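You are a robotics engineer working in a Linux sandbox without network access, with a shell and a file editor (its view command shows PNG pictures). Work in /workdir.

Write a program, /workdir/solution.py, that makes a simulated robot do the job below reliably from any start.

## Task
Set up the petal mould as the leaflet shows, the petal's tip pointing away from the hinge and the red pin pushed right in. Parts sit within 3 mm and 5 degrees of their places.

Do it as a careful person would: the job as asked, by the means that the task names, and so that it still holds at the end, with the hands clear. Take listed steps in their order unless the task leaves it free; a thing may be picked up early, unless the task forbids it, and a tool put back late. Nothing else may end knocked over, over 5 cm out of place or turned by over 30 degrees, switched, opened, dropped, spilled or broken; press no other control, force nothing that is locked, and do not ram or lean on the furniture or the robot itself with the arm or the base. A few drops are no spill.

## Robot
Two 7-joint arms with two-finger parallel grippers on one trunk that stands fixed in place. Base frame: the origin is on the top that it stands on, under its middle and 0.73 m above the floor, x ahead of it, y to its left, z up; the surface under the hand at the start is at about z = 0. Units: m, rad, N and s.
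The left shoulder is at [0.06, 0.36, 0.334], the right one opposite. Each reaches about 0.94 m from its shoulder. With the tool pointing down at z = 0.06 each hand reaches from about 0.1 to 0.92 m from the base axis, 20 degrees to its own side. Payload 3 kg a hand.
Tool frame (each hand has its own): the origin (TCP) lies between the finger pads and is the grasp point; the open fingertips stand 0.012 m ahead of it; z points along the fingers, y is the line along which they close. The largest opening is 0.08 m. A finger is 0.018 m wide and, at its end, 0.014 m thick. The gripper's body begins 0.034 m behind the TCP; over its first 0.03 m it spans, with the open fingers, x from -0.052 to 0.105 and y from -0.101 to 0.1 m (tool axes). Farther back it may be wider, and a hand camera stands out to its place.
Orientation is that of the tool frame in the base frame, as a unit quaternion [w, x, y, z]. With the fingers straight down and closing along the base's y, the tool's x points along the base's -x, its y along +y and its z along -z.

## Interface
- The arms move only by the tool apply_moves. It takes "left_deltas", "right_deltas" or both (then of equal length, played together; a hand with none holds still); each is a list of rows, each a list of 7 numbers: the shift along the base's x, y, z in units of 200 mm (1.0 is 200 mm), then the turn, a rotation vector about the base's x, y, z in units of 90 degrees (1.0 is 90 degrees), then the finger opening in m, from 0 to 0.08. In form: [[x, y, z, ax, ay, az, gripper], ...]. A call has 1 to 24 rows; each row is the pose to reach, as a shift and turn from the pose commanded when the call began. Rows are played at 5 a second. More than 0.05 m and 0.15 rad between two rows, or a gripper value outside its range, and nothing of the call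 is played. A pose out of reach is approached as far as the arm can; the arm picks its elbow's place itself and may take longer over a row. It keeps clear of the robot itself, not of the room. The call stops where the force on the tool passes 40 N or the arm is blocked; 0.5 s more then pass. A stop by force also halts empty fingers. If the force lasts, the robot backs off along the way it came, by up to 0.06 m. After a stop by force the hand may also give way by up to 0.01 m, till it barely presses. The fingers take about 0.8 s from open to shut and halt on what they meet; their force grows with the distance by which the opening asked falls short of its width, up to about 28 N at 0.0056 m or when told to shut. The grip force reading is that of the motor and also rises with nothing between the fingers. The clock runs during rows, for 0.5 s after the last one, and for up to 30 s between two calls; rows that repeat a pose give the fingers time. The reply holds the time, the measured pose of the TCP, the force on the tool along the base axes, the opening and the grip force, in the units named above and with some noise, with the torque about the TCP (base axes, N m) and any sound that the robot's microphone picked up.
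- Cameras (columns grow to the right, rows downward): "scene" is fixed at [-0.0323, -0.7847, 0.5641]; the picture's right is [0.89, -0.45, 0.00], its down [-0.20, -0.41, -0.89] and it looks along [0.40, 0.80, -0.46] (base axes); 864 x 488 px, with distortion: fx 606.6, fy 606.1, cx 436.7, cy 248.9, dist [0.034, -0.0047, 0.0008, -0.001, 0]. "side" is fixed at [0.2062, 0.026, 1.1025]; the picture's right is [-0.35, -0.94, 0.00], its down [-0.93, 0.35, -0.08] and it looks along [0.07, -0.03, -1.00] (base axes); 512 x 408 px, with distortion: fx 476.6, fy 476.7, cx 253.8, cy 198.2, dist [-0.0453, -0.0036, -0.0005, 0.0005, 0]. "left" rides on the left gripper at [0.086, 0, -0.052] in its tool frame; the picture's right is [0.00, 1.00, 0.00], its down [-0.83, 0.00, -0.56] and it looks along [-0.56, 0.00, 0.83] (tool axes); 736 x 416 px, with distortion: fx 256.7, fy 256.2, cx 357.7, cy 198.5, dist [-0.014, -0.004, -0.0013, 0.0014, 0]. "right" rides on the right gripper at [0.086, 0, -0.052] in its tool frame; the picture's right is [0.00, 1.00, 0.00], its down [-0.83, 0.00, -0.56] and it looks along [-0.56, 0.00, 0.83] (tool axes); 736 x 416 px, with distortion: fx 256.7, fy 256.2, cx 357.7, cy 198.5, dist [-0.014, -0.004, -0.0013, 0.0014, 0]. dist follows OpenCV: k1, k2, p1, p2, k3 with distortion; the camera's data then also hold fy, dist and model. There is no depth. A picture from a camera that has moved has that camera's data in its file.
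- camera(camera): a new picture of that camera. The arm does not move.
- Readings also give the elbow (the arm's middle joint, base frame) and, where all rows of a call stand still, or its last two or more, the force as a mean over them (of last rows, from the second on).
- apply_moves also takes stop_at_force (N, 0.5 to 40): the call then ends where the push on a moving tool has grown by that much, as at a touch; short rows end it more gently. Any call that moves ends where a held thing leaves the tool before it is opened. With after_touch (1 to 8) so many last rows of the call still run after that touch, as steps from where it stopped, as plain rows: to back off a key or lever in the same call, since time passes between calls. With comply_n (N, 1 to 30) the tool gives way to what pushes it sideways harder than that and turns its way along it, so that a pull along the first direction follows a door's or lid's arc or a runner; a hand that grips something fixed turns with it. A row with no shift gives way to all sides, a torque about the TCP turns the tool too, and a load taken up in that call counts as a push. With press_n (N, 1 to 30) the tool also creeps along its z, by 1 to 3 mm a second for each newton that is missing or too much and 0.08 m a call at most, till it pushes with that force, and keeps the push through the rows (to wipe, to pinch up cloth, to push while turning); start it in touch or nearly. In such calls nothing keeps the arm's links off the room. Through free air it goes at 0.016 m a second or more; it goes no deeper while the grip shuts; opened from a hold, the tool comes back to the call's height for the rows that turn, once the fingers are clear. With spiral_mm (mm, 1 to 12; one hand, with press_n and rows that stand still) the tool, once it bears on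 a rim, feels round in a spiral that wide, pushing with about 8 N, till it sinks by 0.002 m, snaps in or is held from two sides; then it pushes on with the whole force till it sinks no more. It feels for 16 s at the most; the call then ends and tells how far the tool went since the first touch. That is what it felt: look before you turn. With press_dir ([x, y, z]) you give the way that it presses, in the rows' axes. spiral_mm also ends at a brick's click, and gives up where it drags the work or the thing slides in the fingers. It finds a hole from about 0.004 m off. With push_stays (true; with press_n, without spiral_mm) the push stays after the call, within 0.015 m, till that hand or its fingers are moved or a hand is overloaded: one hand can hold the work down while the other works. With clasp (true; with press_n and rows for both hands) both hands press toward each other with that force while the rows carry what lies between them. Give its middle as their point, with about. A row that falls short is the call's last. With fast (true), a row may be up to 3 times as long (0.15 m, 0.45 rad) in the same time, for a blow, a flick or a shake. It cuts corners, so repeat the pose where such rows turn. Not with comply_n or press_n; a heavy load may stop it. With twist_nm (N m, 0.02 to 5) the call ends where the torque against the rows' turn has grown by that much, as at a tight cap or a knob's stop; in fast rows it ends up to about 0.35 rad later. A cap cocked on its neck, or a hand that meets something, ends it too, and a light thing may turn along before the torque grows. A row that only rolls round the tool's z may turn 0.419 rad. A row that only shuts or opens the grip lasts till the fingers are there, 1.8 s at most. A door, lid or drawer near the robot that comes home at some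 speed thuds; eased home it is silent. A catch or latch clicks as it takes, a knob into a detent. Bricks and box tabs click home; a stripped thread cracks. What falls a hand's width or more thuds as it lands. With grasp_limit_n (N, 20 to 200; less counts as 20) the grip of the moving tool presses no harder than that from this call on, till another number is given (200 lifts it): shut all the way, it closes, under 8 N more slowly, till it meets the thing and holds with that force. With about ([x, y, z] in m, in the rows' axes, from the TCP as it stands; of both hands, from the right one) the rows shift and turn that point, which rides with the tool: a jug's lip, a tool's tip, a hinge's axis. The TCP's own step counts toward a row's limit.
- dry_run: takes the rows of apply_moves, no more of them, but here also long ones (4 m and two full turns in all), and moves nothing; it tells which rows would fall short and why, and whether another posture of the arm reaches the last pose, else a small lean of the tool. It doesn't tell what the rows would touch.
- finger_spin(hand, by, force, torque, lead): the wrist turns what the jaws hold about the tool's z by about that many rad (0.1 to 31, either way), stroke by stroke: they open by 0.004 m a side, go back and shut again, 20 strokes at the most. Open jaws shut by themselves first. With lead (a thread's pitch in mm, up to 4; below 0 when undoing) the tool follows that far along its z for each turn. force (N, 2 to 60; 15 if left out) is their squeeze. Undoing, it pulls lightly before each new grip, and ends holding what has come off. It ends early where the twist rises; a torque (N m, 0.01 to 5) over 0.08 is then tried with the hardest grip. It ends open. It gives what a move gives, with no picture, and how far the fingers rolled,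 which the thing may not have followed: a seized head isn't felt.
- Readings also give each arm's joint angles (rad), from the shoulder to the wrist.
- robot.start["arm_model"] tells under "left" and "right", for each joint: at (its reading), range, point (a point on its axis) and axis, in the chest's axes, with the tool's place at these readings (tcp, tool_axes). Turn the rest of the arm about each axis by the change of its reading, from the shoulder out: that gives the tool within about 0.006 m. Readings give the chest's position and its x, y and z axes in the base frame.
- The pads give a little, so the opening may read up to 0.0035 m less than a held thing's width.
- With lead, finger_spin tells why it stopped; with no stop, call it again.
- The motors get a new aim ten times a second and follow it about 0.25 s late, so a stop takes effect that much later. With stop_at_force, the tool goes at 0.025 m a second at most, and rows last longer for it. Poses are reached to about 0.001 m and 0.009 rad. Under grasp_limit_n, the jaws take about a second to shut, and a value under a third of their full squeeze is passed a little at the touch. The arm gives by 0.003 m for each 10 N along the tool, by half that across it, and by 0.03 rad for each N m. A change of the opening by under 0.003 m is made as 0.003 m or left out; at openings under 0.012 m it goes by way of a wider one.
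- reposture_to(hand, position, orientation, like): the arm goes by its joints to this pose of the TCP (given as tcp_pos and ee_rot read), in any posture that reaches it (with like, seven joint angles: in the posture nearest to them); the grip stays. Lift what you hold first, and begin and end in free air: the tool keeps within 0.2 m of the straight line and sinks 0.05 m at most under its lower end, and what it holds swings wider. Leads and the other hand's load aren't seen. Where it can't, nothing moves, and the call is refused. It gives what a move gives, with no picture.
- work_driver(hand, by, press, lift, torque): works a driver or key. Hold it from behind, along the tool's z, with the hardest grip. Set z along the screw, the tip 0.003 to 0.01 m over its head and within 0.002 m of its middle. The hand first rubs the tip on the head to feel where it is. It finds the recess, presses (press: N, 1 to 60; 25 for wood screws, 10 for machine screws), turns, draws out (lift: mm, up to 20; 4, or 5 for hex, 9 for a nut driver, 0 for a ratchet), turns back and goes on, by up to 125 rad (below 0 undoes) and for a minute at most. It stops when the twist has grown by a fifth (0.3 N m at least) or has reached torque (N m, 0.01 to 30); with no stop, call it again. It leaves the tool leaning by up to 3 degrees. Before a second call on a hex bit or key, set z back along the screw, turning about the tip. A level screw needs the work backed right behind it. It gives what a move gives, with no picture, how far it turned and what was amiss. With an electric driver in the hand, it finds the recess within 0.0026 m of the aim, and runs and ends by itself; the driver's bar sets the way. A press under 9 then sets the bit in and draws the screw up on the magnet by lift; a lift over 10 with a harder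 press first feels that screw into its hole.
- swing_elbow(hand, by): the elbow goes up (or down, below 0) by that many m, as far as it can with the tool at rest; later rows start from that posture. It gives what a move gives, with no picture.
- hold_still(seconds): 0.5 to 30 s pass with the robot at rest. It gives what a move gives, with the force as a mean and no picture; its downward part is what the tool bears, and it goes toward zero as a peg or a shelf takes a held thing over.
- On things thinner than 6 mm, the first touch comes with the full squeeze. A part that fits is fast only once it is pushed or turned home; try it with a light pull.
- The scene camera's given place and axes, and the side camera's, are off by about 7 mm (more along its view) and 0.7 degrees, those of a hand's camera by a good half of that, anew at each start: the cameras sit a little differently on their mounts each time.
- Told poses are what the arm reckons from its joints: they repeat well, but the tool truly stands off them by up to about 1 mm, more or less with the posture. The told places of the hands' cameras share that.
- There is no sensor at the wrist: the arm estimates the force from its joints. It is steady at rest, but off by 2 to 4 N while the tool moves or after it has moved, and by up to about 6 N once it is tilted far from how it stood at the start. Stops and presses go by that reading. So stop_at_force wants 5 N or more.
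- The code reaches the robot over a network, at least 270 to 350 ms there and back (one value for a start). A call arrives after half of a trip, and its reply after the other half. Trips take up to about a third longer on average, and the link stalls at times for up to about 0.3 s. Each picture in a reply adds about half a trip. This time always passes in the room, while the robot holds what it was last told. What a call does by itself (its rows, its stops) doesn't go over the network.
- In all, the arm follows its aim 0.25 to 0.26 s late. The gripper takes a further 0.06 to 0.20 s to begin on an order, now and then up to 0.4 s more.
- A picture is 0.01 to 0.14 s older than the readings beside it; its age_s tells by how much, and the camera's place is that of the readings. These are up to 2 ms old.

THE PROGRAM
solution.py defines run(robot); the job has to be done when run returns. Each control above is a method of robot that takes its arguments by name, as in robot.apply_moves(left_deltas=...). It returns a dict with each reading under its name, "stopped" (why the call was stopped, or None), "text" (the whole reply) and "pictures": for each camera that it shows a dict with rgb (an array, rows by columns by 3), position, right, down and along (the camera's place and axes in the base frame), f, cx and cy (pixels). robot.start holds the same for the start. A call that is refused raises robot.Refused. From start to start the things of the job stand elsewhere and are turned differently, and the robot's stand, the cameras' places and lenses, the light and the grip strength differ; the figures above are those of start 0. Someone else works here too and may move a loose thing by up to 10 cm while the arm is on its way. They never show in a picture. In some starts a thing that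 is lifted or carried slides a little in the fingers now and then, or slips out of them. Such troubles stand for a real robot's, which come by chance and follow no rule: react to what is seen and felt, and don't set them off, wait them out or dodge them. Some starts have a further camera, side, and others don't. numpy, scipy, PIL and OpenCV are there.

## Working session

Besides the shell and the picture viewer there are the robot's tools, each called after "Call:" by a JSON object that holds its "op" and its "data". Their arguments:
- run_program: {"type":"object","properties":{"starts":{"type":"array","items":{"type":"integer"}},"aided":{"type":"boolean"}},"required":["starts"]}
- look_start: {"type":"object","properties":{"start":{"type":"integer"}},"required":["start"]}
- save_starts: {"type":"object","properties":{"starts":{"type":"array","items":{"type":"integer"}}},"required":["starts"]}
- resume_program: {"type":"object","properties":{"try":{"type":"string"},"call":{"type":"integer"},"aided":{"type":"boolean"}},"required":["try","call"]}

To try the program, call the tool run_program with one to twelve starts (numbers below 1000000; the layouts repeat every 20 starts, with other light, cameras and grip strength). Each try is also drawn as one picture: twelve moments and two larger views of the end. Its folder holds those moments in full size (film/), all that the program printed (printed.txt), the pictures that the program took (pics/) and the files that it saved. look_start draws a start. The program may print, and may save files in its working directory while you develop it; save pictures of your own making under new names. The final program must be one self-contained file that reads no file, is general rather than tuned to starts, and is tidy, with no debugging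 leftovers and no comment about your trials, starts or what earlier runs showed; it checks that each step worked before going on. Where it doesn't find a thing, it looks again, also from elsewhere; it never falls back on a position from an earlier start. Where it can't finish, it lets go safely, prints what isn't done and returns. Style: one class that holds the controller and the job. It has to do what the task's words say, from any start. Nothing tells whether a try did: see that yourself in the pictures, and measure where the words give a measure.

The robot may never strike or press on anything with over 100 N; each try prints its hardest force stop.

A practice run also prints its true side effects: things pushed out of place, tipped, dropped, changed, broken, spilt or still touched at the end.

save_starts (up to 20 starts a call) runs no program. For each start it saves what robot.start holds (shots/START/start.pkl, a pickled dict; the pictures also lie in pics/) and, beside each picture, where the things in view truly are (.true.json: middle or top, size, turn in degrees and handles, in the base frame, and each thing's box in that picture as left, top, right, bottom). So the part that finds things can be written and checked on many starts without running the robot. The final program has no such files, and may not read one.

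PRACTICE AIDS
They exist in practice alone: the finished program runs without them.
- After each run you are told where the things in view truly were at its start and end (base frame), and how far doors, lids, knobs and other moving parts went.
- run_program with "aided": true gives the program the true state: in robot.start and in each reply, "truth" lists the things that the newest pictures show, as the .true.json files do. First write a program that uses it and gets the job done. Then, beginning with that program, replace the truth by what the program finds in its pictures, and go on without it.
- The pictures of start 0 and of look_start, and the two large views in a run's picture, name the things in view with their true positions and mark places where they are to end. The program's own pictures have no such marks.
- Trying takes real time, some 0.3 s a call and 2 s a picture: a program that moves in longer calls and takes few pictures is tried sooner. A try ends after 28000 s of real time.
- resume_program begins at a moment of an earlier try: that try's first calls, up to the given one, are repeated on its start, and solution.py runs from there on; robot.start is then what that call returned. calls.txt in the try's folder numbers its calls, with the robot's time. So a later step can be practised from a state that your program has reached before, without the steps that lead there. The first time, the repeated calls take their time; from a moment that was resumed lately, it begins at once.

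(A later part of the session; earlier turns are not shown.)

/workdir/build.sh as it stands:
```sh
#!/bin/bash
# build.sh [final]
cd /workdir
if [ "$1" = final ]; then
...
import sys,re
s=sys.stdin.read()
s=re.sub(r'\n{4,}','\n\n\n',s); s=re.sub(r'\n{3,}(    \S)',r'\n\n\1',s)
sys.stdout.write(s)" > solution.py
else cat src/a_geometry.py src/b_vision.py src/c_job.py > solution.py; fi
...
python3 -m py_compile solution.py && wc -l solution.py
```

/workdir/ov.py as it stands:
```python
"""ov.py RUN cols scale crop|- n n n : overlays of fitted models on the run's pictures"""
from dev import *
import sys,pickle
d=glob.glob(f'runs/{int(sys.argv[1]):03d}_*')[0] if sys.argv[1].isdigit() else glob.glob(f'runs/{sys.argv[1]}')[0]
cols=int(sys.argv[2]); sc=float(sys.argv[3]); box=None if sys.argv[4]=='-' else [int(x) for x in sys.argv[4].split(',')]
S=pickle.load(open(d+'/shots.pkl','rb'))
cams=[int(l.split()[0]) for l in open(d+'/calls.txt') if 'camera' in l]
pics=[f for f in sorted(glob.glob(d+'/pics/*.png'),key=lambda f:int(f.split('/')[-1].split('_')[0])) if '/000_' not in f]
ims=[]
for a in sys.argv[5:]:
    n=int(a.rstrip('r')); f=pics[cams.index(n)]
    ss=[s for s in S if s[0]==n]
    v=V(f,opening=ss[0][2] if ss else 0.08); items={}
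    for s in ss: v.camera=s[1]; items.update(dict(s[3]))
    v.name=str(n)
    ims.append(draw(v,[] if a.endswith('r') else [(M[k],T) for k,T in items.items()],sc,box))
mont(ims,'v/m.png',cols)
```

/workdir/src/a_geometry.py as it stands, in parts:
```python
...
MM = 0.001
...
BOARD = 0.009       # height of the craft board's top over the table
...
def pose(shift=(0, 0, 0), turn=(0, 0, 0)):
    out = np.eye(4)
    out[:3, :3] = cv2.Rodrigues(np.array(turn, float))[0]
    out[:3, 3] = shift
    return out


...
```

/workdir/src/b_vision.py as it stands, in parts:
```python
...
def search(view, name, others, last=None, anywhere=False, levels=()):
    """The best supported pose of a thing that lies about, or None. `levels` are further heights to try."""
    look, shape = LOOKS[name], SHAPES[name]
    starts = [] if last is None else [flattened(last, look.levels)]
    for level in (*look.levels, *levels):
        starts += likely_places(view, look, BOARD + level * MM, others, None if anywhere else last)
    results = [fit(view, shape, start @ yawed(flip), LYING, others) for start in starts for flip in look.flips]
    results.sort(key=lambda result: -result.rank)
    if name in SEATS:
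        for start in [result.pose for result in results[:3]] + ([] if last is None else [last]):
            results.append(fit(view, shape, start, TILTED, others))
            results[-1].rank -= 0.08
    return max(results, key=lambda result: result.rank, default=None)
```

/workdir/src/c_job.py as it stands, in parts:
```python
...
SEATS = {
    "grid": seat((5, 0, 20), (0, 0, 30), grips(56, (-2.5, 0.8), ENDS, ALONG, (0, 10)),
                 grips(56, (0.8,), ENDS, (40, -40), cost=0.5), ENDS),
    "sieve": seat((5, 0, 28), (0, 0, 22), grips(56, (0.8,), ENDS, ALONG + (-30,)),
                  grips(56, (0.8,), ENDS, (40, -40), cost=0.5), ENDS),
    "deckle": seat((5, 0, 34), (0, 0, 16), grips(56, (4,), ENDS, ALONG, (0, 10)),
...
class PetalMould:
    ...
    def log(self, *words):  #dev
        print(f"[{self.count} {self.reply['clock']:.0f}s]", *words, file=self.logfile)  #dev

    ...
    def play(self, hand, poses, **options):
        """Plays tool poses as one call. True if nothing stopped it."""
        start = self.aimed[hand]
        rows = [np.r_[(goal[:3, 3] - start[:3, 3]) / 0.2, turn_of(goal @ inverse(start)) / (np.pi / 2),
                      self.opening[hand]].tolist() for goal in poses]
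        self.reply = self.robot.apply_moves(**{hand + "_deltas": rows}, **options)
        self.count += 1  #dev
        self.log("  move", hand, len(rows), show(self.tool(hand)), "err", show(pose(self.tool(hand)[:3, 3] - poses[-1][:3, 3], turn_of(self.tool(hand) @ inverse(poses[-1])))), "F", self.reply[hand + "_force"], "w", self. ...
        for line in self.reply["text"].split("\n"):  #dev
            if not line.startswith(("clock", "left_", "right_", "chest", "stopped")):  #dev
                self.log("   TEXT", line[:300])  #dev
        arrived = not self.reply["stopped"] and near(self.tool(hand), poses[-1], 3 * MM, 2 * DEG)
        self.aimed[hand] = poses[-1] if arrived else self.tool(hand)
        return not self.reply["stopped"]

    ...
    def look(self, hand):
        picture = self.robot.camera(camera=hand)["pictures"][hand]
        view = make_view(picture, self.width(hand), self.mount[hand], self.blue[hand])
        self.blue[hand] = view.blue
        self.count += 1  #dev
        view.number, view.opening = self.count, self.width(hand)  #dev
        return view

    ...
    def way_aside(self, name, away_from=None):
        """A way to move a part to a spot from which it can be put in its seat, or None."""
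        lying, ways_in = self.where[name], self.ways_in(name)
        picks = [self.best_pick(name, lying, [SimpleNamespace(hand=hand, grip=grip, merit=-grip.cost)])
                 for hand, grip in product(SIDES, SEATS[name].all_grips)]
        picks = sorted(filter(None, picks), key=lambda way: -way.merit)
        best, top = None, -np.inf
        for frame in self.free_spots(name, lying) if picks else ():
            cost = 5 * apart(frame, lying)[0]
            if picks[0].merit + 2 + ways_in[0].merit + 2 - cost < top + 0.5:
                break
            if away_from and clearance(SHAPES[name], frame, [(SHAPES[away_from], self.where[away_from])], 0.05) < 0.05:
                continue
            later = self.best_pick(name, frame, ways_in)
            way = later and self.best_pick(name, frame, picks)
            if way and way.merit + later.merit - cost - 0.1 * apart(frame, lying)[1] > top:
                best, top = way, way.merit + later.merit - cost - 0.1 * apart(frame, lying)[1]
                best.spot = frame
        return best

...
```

Call:
{"op": "run_program", "data": {"starts": [11]}}

```text
start 11: the program crashed; ended at 230 s after 81 calls; force stops 0; side effects: mould deckle is still touched; picture: runs/007_start11/film.png
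truly, at the start (base frame, m): drain grid middle [0.365, 0.32, 0.023], turned -90.0 degrees; wire sieve plate middle [0.365, -0.26, 0.022], turned -90.0 degrees; petal deckle middle [0.49, 0.38, 0.019], turned 39.0 degrees; petal plunger middle [0.45, 0.052, 0.033], turned 33.0 degrees; press lever middle [0.463, -0.307, 0.03], turned 91.0 degrees; hinge pin middle [0.452, -0.07, 0.027], turned -90.0 degrees; iron weight middle [0.41, -0.137, 0.022], turned 121.0 degrees; petal mould leaflet middle [0.63, 0.005, 0.133], turned -90.0 degrees; mould base middle [0.275, 0.035, 0.063], turned -90.0 degrees; blue craft board middle [0.35, 0.03, 0.014], turned -90.0 degrees
truly, at the end (base frame, m): drain grid middle [0.275, 0.031, 0.033], turned -90.0 degrees; wire sieve plate middle [0.275, 0.03, 0.04], turned -90.0 degrees; petal deckle middle [0.349, 0.033, 0.099], turned -89.0 degrees; petal plunger middle [0.45, 0.052, 0.033], turned 33.0 degrees; press lever middle [0.463, -0.307, 0.03], turned 91.0 degrees; hinge pin middle [0.452, -0.07, 0.027], turned -90.0 degrees; iron weight middle [0.41, -0.137, 0.022], turned 120.0 degrees; blue craft board middle [0.35, 0.03, 0.014], turned -90.0 degrees; mould base middle [0.275, 0.035, 0.063], turned -90.0 degrees; petal mould leaflet middle [0.63, 0.005, 0.133], turned -90.0 degrees
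Traceback (most recent call last):
  File "solution.py", line 1193, in run
    PetalMould(robot).work()
    ~~~~~~~~~~~~~~~~~~~~~~^^
  File "solution.py", line 1184, in work
    self.fit_part(name)
    ~~~~~~~~~~~~~^^^^^^
  File "solution.py", line 1159, in fit_part
    if self.insert(way.spin):
       ~~~~~~~~~~~^^^^^^^^^^
  File "solution.py", line 1090, in insert
    if not self.line_up(spin):
           ~~~~~~~~~~~~^^^^^^
  File "solution.py", line 1063, in line_up
    if not self.see_held(view):
           ~~~~~~~~~~~~~^^^^^^
  File "solution.py", line 895, in see_held
    self.log("held", view.number, "slid", show(seen @ inverse(held.pose)), grade(best), results.index(best))  #dev
                                                                                        ~~~~~~~~~~~~~^^^^^^
ValueError: The truth value of an array with more than one element is ambiguous. Use a.any() or a.all()
```

```bash
cd /workdir && sed -i 's/, results.index(best))  #dev/, [r is best for r in results].index(True))  #dev/; s/self.where\[away_from\])\], 0.05) < 0.05:/self.where[away_from])], 0.04) < 0.032:/' src/c_job.py && cat > lg.sh <<'EOF'
#!/bin/bash
# lg.sh RUN [from] [to] : log without routine lines
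f=$(ls -d /workdir/runs/$1*)/log.txt
awk -v a=${2:-0} -v b=${3:-99999} '{n=substr($1,2)+0} n>=a && n<=b' $f | grep -vE "^\[[0-9]+ [0-9]+s\]   move.*q3 [-0-9.]+ $" | awk '!/ spot / || /MOVED/ || $(NF-6)<0.6' | cut -c1-200 | sed 's/, /,/g'
EOF
chmod +x lg.sh; ./lg.sh 007; ls runs/007_start11 | grep state; tail -3 runs/007_start11/calls.txt
```

```text
[1 2s]    TEXT left joints allow a turn about the tool's z of: [4.887,-2.443]
[2 5s]    TEXT right joints allow a turn about the tool's z of: [2.269,-5.061]
[3 8s]    TEXT left joints allow a turn about the tool's z of: [4.712,-2.967]
[4 10s]    TEXT right joints allow a turn about the tool's z of: [2.793,-4.887]
[7 43s]    TEXT left joints allow a turn about the tool's z of: [4.712,-2.967]
[8 45s]    TEXT right joints allow a turn about the tool's z of: [2.793,-4.887]
[9 45s] spot base 9 [273.7,33.5,9.2,0.3,0.0,-89.8] rank 0.55 e 0.59 c 1.00 s 0.80 
[10 51s]    TEXT left joints allow a turn about the tool's z of: [4.363,-1.396]
[12 56s]    TEXT left joints allow a turn about the tool's z of: [3.142,-3.316]
[13 56s] calibrated left [-3.2,-0.4,8.8,0.1,0.1,-0.1] [275.8,35.7,9.0,-0.0,-0.0,-90.0] 0.81
[14 61s]    TEXT left joints allow a turn about the tool's z of: [4.712,-2.967]
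[16 66s]    TEXT right joints allow a turn about the tool's z of: [1.222,-4.363]
[18 71s]    TEXT right joints allow a turn about the tool's z of: [2.443,-3.142]
[19 71s] calibrated right [-2.0,1.4,3.1,-0.1,0.6,-0.0] [274.4,35.4,9.0,0.0,0.0,-90.0] 0.87
[20 77s]    TEXT right joints allow a turn about the tool's z of: [2.793,-4.887]
[22 77s] spot pin 22 [452.1,-69.8,27.0,0.0,0.0,-0.6] rank 0.79 e 0.79 c 1.00 s 0.98 MOVED
[22 77s] board [[ 0.2025 -0.3725]
 [ 0.5125  0.4325]]
[22 77s] state saved
[22 77s] way grid left [-26.0,0.0,14.3,179.3,0.0,15.7] 0.07200000000000001 3.03
[23 98s]    TEXT left joints allow a turn about the tool's z of: [2.793,-4.189]
[25 102s]    TEXT left joints allow a turn about the tool's z of: [2.793,-4.189]
[26 103s]    TEXT left joints allow a turn about the tool's z of: [2.793,-2.793]
[27 106s]    TEXT left joints allow a turn about the tool's z of: [3.316,-4.189]
[28 106s] check 28 [0.4,-0.5,0.3,0.0,0.1,-0.0] rank 0.78 e 0.81 c 1.00 s 0.85
[29 109s]    TEXT left joints allow a turn about the tool's z of: [3.316,-4.189]
[30 110s]    TEXT left joints allow a turn about the tool's z of: [3.142,-2.793]
[31 112s]    TEXT left joints allow a turn about the tool's z of: [2.793,-4.014]
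[32 116s]    TEXT left joints allow a turn about the tool's z of: [3.665,-2.618]
[33 118s]    TEXT left joints allow a turn about the tool's z of: [3.665,-2.618]
[34 118s] held 34 slid [-1.3,-0.6,-1.2,-0.0,-0.1,-0.2] rank 0.77 e 0.79 c 1.00 s 0.80 0
[34 118s] base 34 [275.7,35.3,8.7,-0.0,0.0,-90.1] rank 0.63 e 0.88 c 1.00 s 0.27
[35 121s]    TEXT left joints allow a turn about the tool's z of: [3.84,-2.443]
[36 121s] held 36 slid [0.1,-0.0,-0.0,-0.0,-0.1,-0.0] rank 0.78 e 0.80 c 1.00 s 0.80 0
[36 121s] base 36 [275.4,34.8,8.7,-0.0,-0.0,-90.1] rank 0.39 e 0.98 c 0.70 s 0.10
[36 121s] off [1.3,-0.5,6.5,-0.2,0.2,0.2]
[37 125s]    TEXT left joints allow a turn about the tool's z of: [3.84,-2.443]
[38 127s]    TEXT left joints allow a turn about the tool's z of: [3.84,-3.142]
[39 127s] held 39 slid [-0.1,0.0,-0.0,-0.0,0.4,0.0] rank 0.74 e 0.79 c 0.96 s 0.80 0
[39 127s] base 39 [275.8,35.5,9.2,-0.0,-0.0,-90.1] rank 0.51 e 0.87 c 1.00 s 0.12
[39 127s] short [-0.6  0.4 -0.3]
[40 131s]    TEXT left joints allow a turn about the tool's z of: [3.84,-3.142]
[41 133s]    TEXT left joints allow a turn about the tool's z of: [3.84,-2.443]
[42 134s]    TEXT left joints allow a turn about the tool's z of: [3.84,-2.443]
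[43 136s]    TEXT left joints allow a turn about the tool's z of: [3.142,-2.443]
[44 136s] base 44 [275.8,35.4,9.1,0.0,0.0,-90.1] rank 0.73 e 0.80 c 1.00 s 0.71
[44 136s] inspect grid 44 [-0.2,0.4,-1.3,-0.0,0.2,-180.0] rank 0.87 e 0.87 c 1.00 s 1.00 [np.float64(0.87)]
[45 141s]    TEXT left joints allow a turn about the tool's z of: [4.712,-2.967]
[47 141s] state saved
[47 141s] way sieve right [0.0,0.0,12.8,0.0,180.0,0.0] 0.07200000000000001 4.0
[48 159s]    TEXT right joints allow a turn about the tool's z of: [2.967,-2.793]
[50 162s]    TEXT right joints allow a turn about the tool's z of: [2.967,-2.793]
[51 164s]    TEXT right joints allow a turn about the tool's z of: [3.316,-2.443]
[52 167s]    TEXT right joints allow a turn about the tool's z of: [4.189,-3.316]
[53 167s] check 53 [-0.0,-0.0,0.2,-0.2,-0.1,-0.0] rank 0.89 e 0.94 c 0.95 s 1.00
[54 169s]    TEXT right joints allow a turn about the tool's z of: [4.189,-3.316]
[55 171s]    TEXT right joints allow a turn about the tool's z of: [4.189,-3.316]
[56 173s]    TEXT right joints allow a turn about the tool's z of: [4.189,-2.967]
[57 176s]    TEXT right joints allow a turn about the tool's z of: [3.491,-3.665]
[58 176s] held 58 slid [0.4,0.2,0.3,-0.4,-0.0,-0.1] rank 0.92 e 0.96 c 0.96 s 0.90 0
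[58 176s] base 58 [274.2,35.6,9.1,-0.0,-0.0,-90.1] rank 0.43 e 0.91 c 0.67 s 0.25
[59 180s]    TEXT right joints allow a turn about the tool's z of: [3.316,-3.84]
[60 180s] held 60 slid [0.0,0.0,0.1,-0.0,-0.0,0.0] rank 0.88 e 0.95 c 0.94 s 0.90 0
[60 180s] base 60 [274.2,35.6,9.2,0.0,-0.0,-89.9] rank 0.41 e 0.83 c 0.70 s 0.25
[60 180s] off [0.5,-0.0,7.7,0.1,-0.1,-0.0]
[61 183s]    TEXT right joints allow a turn about the tool's z of: [3.316,-3.84]
[62 185s]    TEXT right joints allow a turn about the tool's z of: [3.316,-4.014]
[63 185s] held 63 slid [-0.0,0.0,0.0,0.2,-0.4,-0.0] rank 0.75 e 0.87 c 0.87 s 0.90 0
[63 185s] base 63 [274.3,35.6,9.2,-0.0,-0.0,-90.0] rank 0.57 e 0.76 c 1.00 s 0.31
[63 185s] short [-0.8 -0.4 -0.4]
[64 187s]    TEXT right joints allow a turn about the tool's z of: [3.316,-4.014]
[65 189s]    TEXT right joints allow a turn about the tool's z of: [3.316,-3.84]
[66 190s]    TEXT right joints allow a turn about the tool's z of: [3.316,-3.84]
[67 192s]    TEXT right joints allow a turn about the tool's z of: [2.443,-3.316]
[68 192s] base 68 [274.3,35.3,9.2,0.0,-0.0,-90.0] rank 0.80 e 0.89 c 1.00 s 0.66
[68 192s] inspect sieve 68 [-0.4,-0.4,-0.3,-0.2,0.5,-180.0] rank 0.91 e 0.91 c 1.00 s 1.00 [np.float64(0.91)]
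[69 197s]    TEXT right joints allow a turn about the tool's z of: [2.793,-4.887]
[71 197s] spot pin 71 [457.4,-61.8,16.0,-0.0,0.0,0.1] rank 0.71 e 0.72 c 1.00 s 0.98 MOVED
[71 197s] state saved
[71 197s] way deckle left [26.0,-0.0,17.5,-0.0,-170.0,-0.0] 0.07200000000000001 3.52
[72 212s]    TEXT left joints allow a turn about the tool's z of: [4.189,-1.571]
[74 215s]    TEXT left joints allow a turn about the tool's z of: [4.189,-1.571]
[75 217s]    TEXT left joints allow a turn about the tool's z of: [4.887,-2.269]
[76 220s]    TEXT left joints allow a turn about the tool's z of: [4.887,-2.269]
[77 220s] check 77 [0.2,0.1,-0.1,-0.2,-0.1,-0.0] rank 0.37 e 0.68 c 0.61 s 0.62
[78 222s]    TEXT left joints allow a turn about the tool's z of: [4.887,-2.269]
[79 224s]    TEXT left joints allow a turn about the tool's z of: [4.887,-2.269]
[80 229s]    TEXT left joints allow a turn about the tool's z of: [3.665,-2.443]
state22.pkl
state47.pkl
state71.pkl
79 224.1 s apply_moves
80 229.4 s apply_moves
81 229.8 s camera
```

```bash
cd /workdir && sed -i 's/if not line.startswith(("clock", "left_", "right_", "chest", "stopped")):/if not line.startswith(("clock", "left_", "right_", "chest", "stopped", "left joints", "right joints")):/' src/c_job.py && python3 - <<'EOF'
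b=open('/workdir/src/b_vision.py').read()
b=b.replace('''    results.sort(key=lambda result: -result.rank)
    if name in SEATS:''','''    for result in results:
        result.rank -= 0.06 * (abs(result.pose[2, 3] - BOARD - look.levels[0] * MM) > 3 * MM)
    results.sort(key=lambda result: -result.rank)
    if name in SEATS:''').replace("results[-1].rank -= 0.08","results[-1].rank -= 0.1")
open('/workdir/src/b_vision.py','w').write(b)
EOF
./build.sh dev 007_start11/state71.pkl
```

```text
1195 solution.py
```

Call:
{"op": "resume_program", "data": {"try": "007_start11", "call": 71}}

```text
start 11: the program ran to its end; ended at 697 s after 206 calls; force stops 0; side effects: none; picture: runs/008_start11/film.png
truly, at the start (base frame, m): drain grid middle [0.365, 0.32, 0.023], turned -90.0 degrees; wire sieve plate middle [0.365, -0.26, 0.022], turned -90.0 degrees; petal deckle middle [0.49, 0.38, 0.019], turned 39.0 degrees; petal plunger middle [0.45, 0.052, 0.033], turned 33.0 degrees; press lever middle [0.463, -0.307, 0.03], turned 91.0 degrees; hinge pin middle [0.452, -0.07, 0.027], turned -90.0 degrees; iron weight middle [0.41, -0.137, 0.022], turned 121.0 degrees; petal mould leaflet middle [0.63, 0.005, 0.133], turned -90.0 degrees; mould base middle [0.275, 0.035, 0.063], turned -90.0 degrees; blue craft board middle [0.35, 0.03, 0.014], turned -90.0 degrees
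truly, at the end (base frame, m): drain grid middle [0.275, 0.031, 0.033], turned -90.0 degrees; wire sieve plate middle [0.275, 0.03, 0.04], turned -90.0 degrees; petal deckle middle [0.446, 0.35, 0.019], turned 18.0 degrees; petal plunger middle [0.45, 0.052, 0.033], turned 33.0 degrees; press lever middle [0.463, -0.307, 0.03], turned 91.0 degrees; hinge pin middle [0.452, -0.07, 0.027], turned -90.0 degrees; iron weight middle [0.41, -0.137, 0.022], turned 120.0 degrees; mould base middle [0.275, 0.035, 0.063], turned -90.0 degrees; blue craft board middle [0.35, 0.03, 0.014], turned -90.0 degrees; petal mould leaflet middle [0.63, 0.005, 0.133], turned -90.0 degrees
Not done: the deckle could not be put in
```

```bash
cd /workdir && ./lg.sh 008 71 120
```

```text
[73 198s] spot pin 73 [452.2,-69.9,27.0,0.0,0.0,-0.8] rank 0.74 e 0.74 c 1.00 s 0.98 MOVED
[73 198s] state saved
[73 198s] way deckle left [26.0,-0.0,17.5,-0.0,-170.0,-0.0] 0.07200000000000001 3.52
[79 221s] check 79 [0.5,0.3,-0.2,-0.2,-0.2,-0.0] rank 0.39 e 0.68 c 0.64 s 0.63
[83 231s] held 83 slid [2.6,0.1,-1.0,-0.2,-0.4,-0.1] rank 0.53 e 0.66 c 0.96 s 0.51 3
[83 231s] base 83 [275.7,35.4,8.8,-0.0,0.0,-90.1] rank 0.35 e 0.86 c 0.63 s 0.18
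[85 231s] spot base 85 [274.2,35.7,9.0,-0.0,0.0,-89.9] rank 0.49 e 0.60 c 0.88 s 0.75 
[87 239s] held 87 slid [-0.8,0.1,0.2,-0.5,0.2,-0.2] rank 0.50 e 0.62 c 0.91 s 0.51 0
[87 239s] base 87 [275.8,35.5,8.8,-0.0,0.0,-90.2] rank 0.44 e 0.89 c 0.77 s 0.17
[89 239s] spot base 89 [274.2,35.7,9.0,-0.0,0.0,-89.9] rank 0.47 e 0.57 c 0.89 s 0.75 
[91 246s] held 91 slid [-0.0,-0.0,-0.0,-0.3,0.1,-0.2] rank 0.50 e 0.61 c 0.94 s 0.51 0
[91 246s] base 91 [275.7,35.4,9.0,-0.0,0.0,-90.1] rank 0.57 e 0.89 c 1.00 s 0.16
[93 246s] spot base 93 [274.3,35.7,9.0,0.0,0.0,-89.9] rank 0.48 e 0.59 c 0.88 s 0.75 
[95 258s] held 95 slid [-7.0,0.3,-0.8,0.2,0.4,-0.1] rank 0.48 e 0.57 c 1.00 s 0.48 6
[97 263s]   move left 4 [506.8,394.2,26.8,57.2,-161.4,6.5] err [0.3,-0.0,2.6,0.2,-0.1,0.3] F [-0.5,-0.3,1.1] w 0.0556 q7 0.363 q3 0.026 stopped in row 4 (left hand): the force on the tool 
[103 270s] state saved
[103 270s] way deckle left [26.0,-0.0,17.5,-0.0,-170.0,-0.0] 0.07200000000000001 3.52
[109 294s] check 109 [0.3,0.2,-0.4,-0.1,-0.1,0.0] rank 0.38 e 0.68 c 0.62 s 0.63
[113 304s] held 113 slid [2.2,-0.0,-1.3,0.1,-0.3,-0.1] rank 0.49 e 0.64 c 0.92 s 0.50 3
[113 304s] base 113 [275.6,35.5,8.9,-0.0,0.0,-90.1] rank 0.50 e 0.88 c 0.88 s 0.18
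[115 304s] spot base 115 [274.2,35.8,9.0,-0.0,0.0,-89.9] rank 0.49 e 0.59 c 0.89 s 0.75 
[117 312s] held 117 slid [-0.6,0.1,0.2,-0.3,-0.1,-0.0] rank 0.49 e 0.62 c 0.89 s 0.51 0
[117 312s] base 117 [275.9,35.6,8.9,-0.0,0.0,-90.1] rank 0.49 e 0.92 c 0.84 s 0.16
[119 312s] spot base 119 [274.2,35.7,9.0,-0.0,0.0,-89.9] rank 0.48 e 0.58 c 0.88 s 0.75 
[120 312s] held 120 slid [-0.0,-0.0,-0.1,-0.4,-0.1,-0.1] rank 0.51 e 0.63 c 0.91 s 0.51 0
[120 312s] base 120 [275.8,35.5,8.8,-0.0,0.0,-90.1] rank 0.37 e 0.92 c 0.64 s 0.16
```

```bash
cd /workdir && ls && cat build.sh && wc -l src/*.py
```

```text
__pycache__
base.pkl
build.sh
cal1.py
cal3.npy
cal4.npz
cal4b.npz
dev.py
explore_base.py
fitbase.py
fitparts.py
geo.py
lg.sh
log.txt
mont.py
ov.py
pics
runs
shape.py
shots
solution.py
src
start0
t.py
t_find.py
t_lay.py
t_leaf.py
t_plan.py
v
#!/bin/bash
# build.sh [final]
cd /workdir
if [ "$1" = final ]; then
  cat src/a_geometry.py src/b_vision.py src/c_job.py | grep -v '#dev$' | sed 's/#final //' | python3 -c "
import sys,re
s=sys.stdin.read()
s=re.sub(r'\n{4,}','\n\n\n',s); s=re.sub(r'\n{3,}(    \S)',r'\n\n\1',s)
sys.stdout.write(s)" > solution.py
else cat src/a_geometry.py src/b_vision.py src/c_job.py > solution.py; fi
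if [ -n "$2" ]; then sed -i "s#^RESUME = None#RESUME = '/workdir/runs/$2'#" solution.py; fi
python3 -m py_compile solution.py && wc -l solution.py
  269 src/a_geometry.py
  326 src/b_vision.py
  600 src/c_job.py
 1195 total
```

```bash
cd /workdir && cat src/a_geometry.py
```

```text
"""Sets up the petal mould: grid, sieve, deckle, plunger, lever, hinge pin, weight.

Every part has a model of its edges. The models are fitted to the pictures of
the hand cameras, whose mounts are first calibrated on the mould's base.
Poses are 4 x 4 matrices in the robot's base frame. Models are written in mm,
with +X towards the petal's tip, the lever's peg or the pin's point.
"""
from functools import lru_cache
from itertools import product
from types import SimpleNamespace

import cv2
import numpy as np
from scipy.optimize import least_squares
from scipy.spatial import cKDTree
from scipy.spatial.transform import Rotation

MM = 0.001
DEG = np.pi / 180
BOARD = 0.009       # height of the craft board's top over the table


# ---------------------------------------------------------------- poses

def pose(shift=(0, 0, 0), turn=(0, 0, 0)):
    out = np.eye(4)
    out[:3, :3] = cv2.Rodrigues(np.array(turn, float))[0]
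    out[:3, 3] = shift
    return out


def yawed(angle, shift=(0, 0, 0)):
    return pose(shift, (0, 0, angle))


def inverse(frame):
    return np.linalg.inv(frame)


def carried(frame, points):
    return points @ frame[:3, :3].T + frame[:3, 3]


def raised(frame, height):
    return pose((0, 0, height)) @ frame


def turn_of(frame):
    return Rotation.from_matrix(frame[:3, :3]).as_rotvec()


def yaw_of(frame):
    return np.arctan2(frame[1, 0], frame[0, 0])


def tilt_of(frame):
    return np.arccos(np.clip(frame[2, 2], -1, 1))


def wrapped(angle):
    return (angle + np.pi) % (2 * np.pi) - np.pi


def apart(a, b):
    """Distance and angle between two poses."""
    return np.linalg.norm(a[:3, 3] - b[:3, 3]), np.linalg.norm(turn_of(inverse(a) @ b))


def near(a, b, distance, angle):
    gap, turn = apart(a, b)
    return gap < distance and turn < angle


def unit(vectors):
    return vectors / (np.linalg.norm(vectors, axis=-1, keepdims=True) + 1e-15)


def tool_pose(place, heading, lean=0.0):
    """Fingers down, the camera on the side of `heading`; `lean` lifts the camera."""
    return yawed(heading, place) @ pose(turn=(np.pi, 0, 0)) @ pose(turn=(0, lean, 0))


# ---------------------------------------------------------------- models

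def circle(radius, middle=(0, 0), count=24):
    angles = np.arange(count) * 2 * np.pi / count
    return np.c_[np.cos(angles), np.sin(angles)] * radius + middle


def rectangle(x0, x1, y0, y1):
    return np.array([[x0, y0], [x1, y0], [x1, y1], [x0, y1]], float)


def lifted(outline, level, axis=2):
    return np.insert(np.array(outline, float), axis, level, axis=1)


def prism(outline, low, high, axis=2):
    return [lifted(outline, low, axis), lifted(outline, high, axis)]


def turned(profile, middle=(0, 0), axis=2, count=24):
    return [lifted(circle(radius, middle, count), level, axis) for level, radius in profile]


def petal(grow=0.0):
    x = np.linspace(-55, 55, 12)
    half = np.array([10.1, 13.7, 16.7, 19.3, 20.8, 21.5, 21.0, 19.7, 17.2, 13.3, 8.4, 3.0])
    outline = np.vstack([np.c_[x, -half], np.c_[x, half][::-1]])
    along = unit(np.roll(outline, -1, 0) - outline)
    after = np.c_[along[:, 1], -along[:, 0]]
    before = np.roll(after, 1, 0)
    return outline + grow * (after + before) / (1 + (after * before).sum(1))[:, None]


def rounded_slab(length, width, height, radius):
    rings = []
    for level, start in ((radius, -90), (height - radius, 0)):
        for rise in (start + np.arange(0, 91, 30)) * DEG:
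            r = radius * np.cos(rise) + 0.05
            outline = [(sx * (length / 2 - radius) + r * np.cos(a), sy * (width / 2 - radius) + r * np.sin(a))
                       for k, (sx, sy) in enumerate([(1, 1), (-1, 1), (-1, -1), (1, -1)])
                       for a in (90 * k + np.arange(0, 91, 30)) * DEG]
            rings.append(lifted(outline, level + radius * np.sin(rise)))
    return rings


def convex_solid(rings):
    """Bounding planes and edges (ends, normals of both faces) of a stack of rings."""
    rings = np.array(rings) * MM
    ahead = np.roll(rings, -1, 1)
    sides = unit(np.cross(ahead[1:] - rings[:-1], rings[1:] - ahead[:-1]))
    sides *= np.sign((sides * (rings[1:] + ahead[:-1] - 2 * rings.mean((0, 1)))).sum())
    axis = unit(rings[-1].mean(0) - rings[0].mean(0))
    cap = np.tile(axis, (1, rings.shape[1], 1))
    faces = np.concatenate([-cap, sides, cap])
    edges = [(rings[i, j], ahead[i, j], faces[i, j], faces[i + 1, j]) for i, j in np.ndindex(rings.shape[:2])]
    edges += [(rings[i, j], rings[i + 1, j], sides[i, j - 1], sides[i, j]) for i, j in np.ndindex(sides.shape[:2])]
    normals = np.vstack([sides.reshape(-1, 3), -axis, axis])
    return (normals, (rings.reshape(-1, 3) @ normals.T).max(0)), edges


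def model(solids, lines=(), paint=(), boxes=None, step=2.0):
    """A thing: points along its edges, solids that hide, boxes that bump, spots of known colour.

    lines: (outline, normal) of holes and seams in a face. paint: (colour, spots).
    boxes: (x0, x1, y0, y1, z0, z1, corner radius); those of the solids if left out.
    """
    planes, edges = [], []
    for rings in solids:
        bounds, more = convex_solid(rings)
        planes.append(bounds)
        edges += more
    creases = len(edges)
    for outline, normal in lines:
        edges += [(a * MM, b * MM, normal, normal) for a, b in zip(outline, np.roll(outline, -1, 0))]
    start, end, face1, face2 = (np.array(column, float) for column in zip(*edges))
    counts = np.maximum(1, np.round(np.linalg.norm(end - start, axis=1) / (step * MM))).astype(int)
    edge = np.repeat(np.arange(len(edges)), counts)
    share = np.concatenate([(np.arange(n) + 0.5) / n for n in counts])
    points = start[edge] + share[:, None] * (end - start)[edge]
    exposed = sum((points @ n.T - d).max(1) < 0.2 * MM for n, d in planes) < 2
    edge, points = edge[exposed], points[exposed]
    if boxes is None:
        boxes = [np.r_[np.c_[np.vstack(r).min(0), np.vstack(r).max(0)].ravel(), 0] for r in solids]
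    boxes = np.array(boxes, float) * MM
    sparse = points[np.unique(np.round(points / (5 * MM)), axis=0, return_index=True)[1]]
    return SimpleNamespace(
        points=points, along=unit(end - start)[edge], face1=face1[edge], face2=face2[edge], edge=edge,
        rounded=((face1 * face2).sum(1)[edge] > 0.84) & (edge < creases), planes=planes,
        paint=[(colour, np.array(spots, float) * MM) for colour, spots in paint], sparse=sparse,
        box_middle=(boxes[:, 0:6:2] + boxes[:, 1:6:2]) / 2, box_half=(boxes[:, 1:6:2] - boxes[:, 0:6:2]) / 2,
        box_round=boxes[:, 6], reach=np.linalg.norm(points, axis=1).max())


def block(*boxes):
    return model([prism(rectangle(*box[:4]), *box[4:]) for box in boxes], step=6.0)


def spots(xs, ys, zs):
    return list(product(xs, ys, zs))


def base_model():
    solids, lines = [rounded_slab(260, 110, 14.4, 3.6)], []
    for a in (1, -1):
        for b in (1, -1):
            side = [(b * 28.6, 5), (b * 33.5, 5), (b * 33.5, 44), (b * 31, 44), (b * 28.6, 39.5)]
            end = [(5 + a * x, z) for x, z in ((70.6, 5), (75.7, 5), (75.7, 44), (73.1, 44), (70.6, 39.5))]
            solids += [prism(side, 5 + a * 46, 5 + a * 73, axis=0), prism(end, b * 12, b * 33.7, axis=1)]
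        cheek = [(a * y, z) for y, z in ((8.7, 5), (16.6, 5), (16.6, 108), (11.6, 108), (8.7, 103.4))]
        solids += [prism(rectangle(5 + a * 48, 5 + a * 66, -30, 30), 5, 20), prism(cheek, -114.5, -82.9, axis=0)]
        lines.append((lifted(circle(4.4, (-99.7, 92), 16), a * 16.6, axis=1), (0, a, 0)))
    back = [(-121.8, 5), (-114.3, 5), (-114.3, 103), (-117.4, 108), (-121.8, 108)]
    solids += [prism(back, -16.6, 16.6, axis=1), prism(rectangle(-115, -94.6, -10, 10), 5, 82)]
    return model(solids, lines, [("pale", spots((-120, -60, 0, 60, 100, 120), (-45, 45), (14.5,)))], step=3.0)


def leaflet_model():
    face = prism([(0, 2), (3, 0), (144, 261), (141, 263)], -210, 210, axis=1)
    steps = [(0.536 * z, 193, -210, 210, z, z + 15, 0) for z in range(0, 260, 15)]
    return model([face], [], [("pale", spots((3.5,), range(-200, 201, 40), (9,)))], steps, step=4.0)


def part_models():
    plate, up = rectangle(-70, 70, -28, 28), (0, 0, 1)
    slots = [(lifted(rectangle(x - 2.1, x + 2.1, -22, 22), 8), up) for x in np.arange(-6, 7) * 10.36]
    rim = np.arange(-60, 61, 20)
    return {
        "base": base_model(),
        "leaflet": leaflet_model(),
        "grid": model([prism(plate, 0, 8)], slots, [("black", spots(rim, (-25, 25), (8,)))]),
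        "sieve": model([prism(plate, 0, 6)], [(lifted(rectangle(-64.2, 64.2, -22.4, 22.4), 6), up)],
                       [("brass", spots(rim, (-25.2, 25.2), (6,))), ("pale", spots(rim, (-12, 12), (6,)))]),
        "deckle": model([prism(plate, 0, 20)], [(lifted(petal(2.2), 20), up)],
                        [("beech", spots((-64, -45, 45, 64), (-22, 22), (20,)) + spots((-64, 64), (0,), (20,)))]),
        "plunger": model([prism(petal(), 0, 24), turned([(10, 9), (48, 9)])], [],
                         [("purple", spots((-48, -35, -20, 20, 35), (-6, 6), (24,)) + [(47, 0, 24), (0, 0, 48)])],
                         [(-55, 55, -10, 10, 0, 24, 4), (-45, 40, -21, 21, 0, 24, 20), (-9, 9, -9, 9, 0, 48, 9)]),
        "lever": model([prism(rectangle(-106, 106, -8, 8), 0, 20), turned([(10, 4), (39, 4), (42, 2.2)], (93, 0), 2, 16)],
                       [(lifted(circle(4.3, (-92, 10), 16), 8 * a, axis=1), (0, a, 0)) for a in (1, -1)],
                       [("brown", spots(np.arange(-100, 81, 15), (0,), (20,))),
                        ("steel", spots((93,), (0,), (28, 31, 34, 37)))]),
        "pin": model([turned([(-32, 7.5), (-30.5, 9), (-14, 9)], axis=0),
                      turned([(-20, 3.9), (28, 3.9), (32, 1.3)], axis=0, count=16)], [],
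                     [("red", spots((-28, -23, -18), (-3, 0, 3), (8.6,))), ("steel", spots((0, 8, 14), (0,), (3.9,)))]),
        "weight": model([turned([(0, 22), (25.6, 22)], count=36)], [(lifted(circle(5.3, count=16), 25.6), up)],
                        [("black", lifted(circle(14, count=10), 25.6))], [(-22, 22, -22, 22, 0, 26, 22)]),
    }


SHAPES = part_models()


def finger_boxes(opening):
    """Tip and shank of both fingers, in mm in the tool's frame."""
    half = opening / MM / 2
    return [(-x, x, side * (half + near), side * (half + far), z0, z1) for side in (1, -1)
            for x, near, far, z0, z1 in ((9.5, 0, 14.5, -8, 12), (11, 3, 21, -20, -8), (11, 8, 28, -36, -20))]


@lru_cache
def hand_model(opening):
    body, camera, wrist = (-52, 36, -102, 102, -110, -34), (30, 112, -20, 20, -95, -40), (-65, 65, -65, 65, -260, -110)
    return block(body, camera, wrist, *finger_boxes(opening))


def box_distance(shape, points):
    beyond = np.abs(points[:, None] - shape.box_middle) - shape.box_half
    plan = beyond[..., :2] + shape.box_round[:, None]
    across = np.linalg.norm(np.maximum(plan, 0), axis=2) + np.minimum(plan.max(2), 0) - shape.box_round
    both = np.stack([across, beyond[..., 2]], axis=2)
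    return (np.linalg.norm(np.maximum(both, 0), axis=2) + np.minimum(both.max(2), 0)).min()


def clearance(shape, frame, things, enough=0.03):
    """Least gap between a posed shape and a list of (shape, pose), up to `enough`."""
    gap = enough
    for other, where in things:
        between = inverse(where) @ frame
        if np.linalg.norm(between[:3, 3]) > shape.reach + other.reach + gap:
            continue
        for a, b, into in ((shape, other, between), (other, shape, inverse(between))):
            points = carried(into, a.sparse)
            low, high = (b.box_middle - b.box_half).min(0), (b.box_middle + b.box_half).max(0)
            points = points[((points > low - enough) & (points < high + enough)).all(1)]
            if len(points):
                gap = min(gap, box_distance(b, points))
    return gap
```

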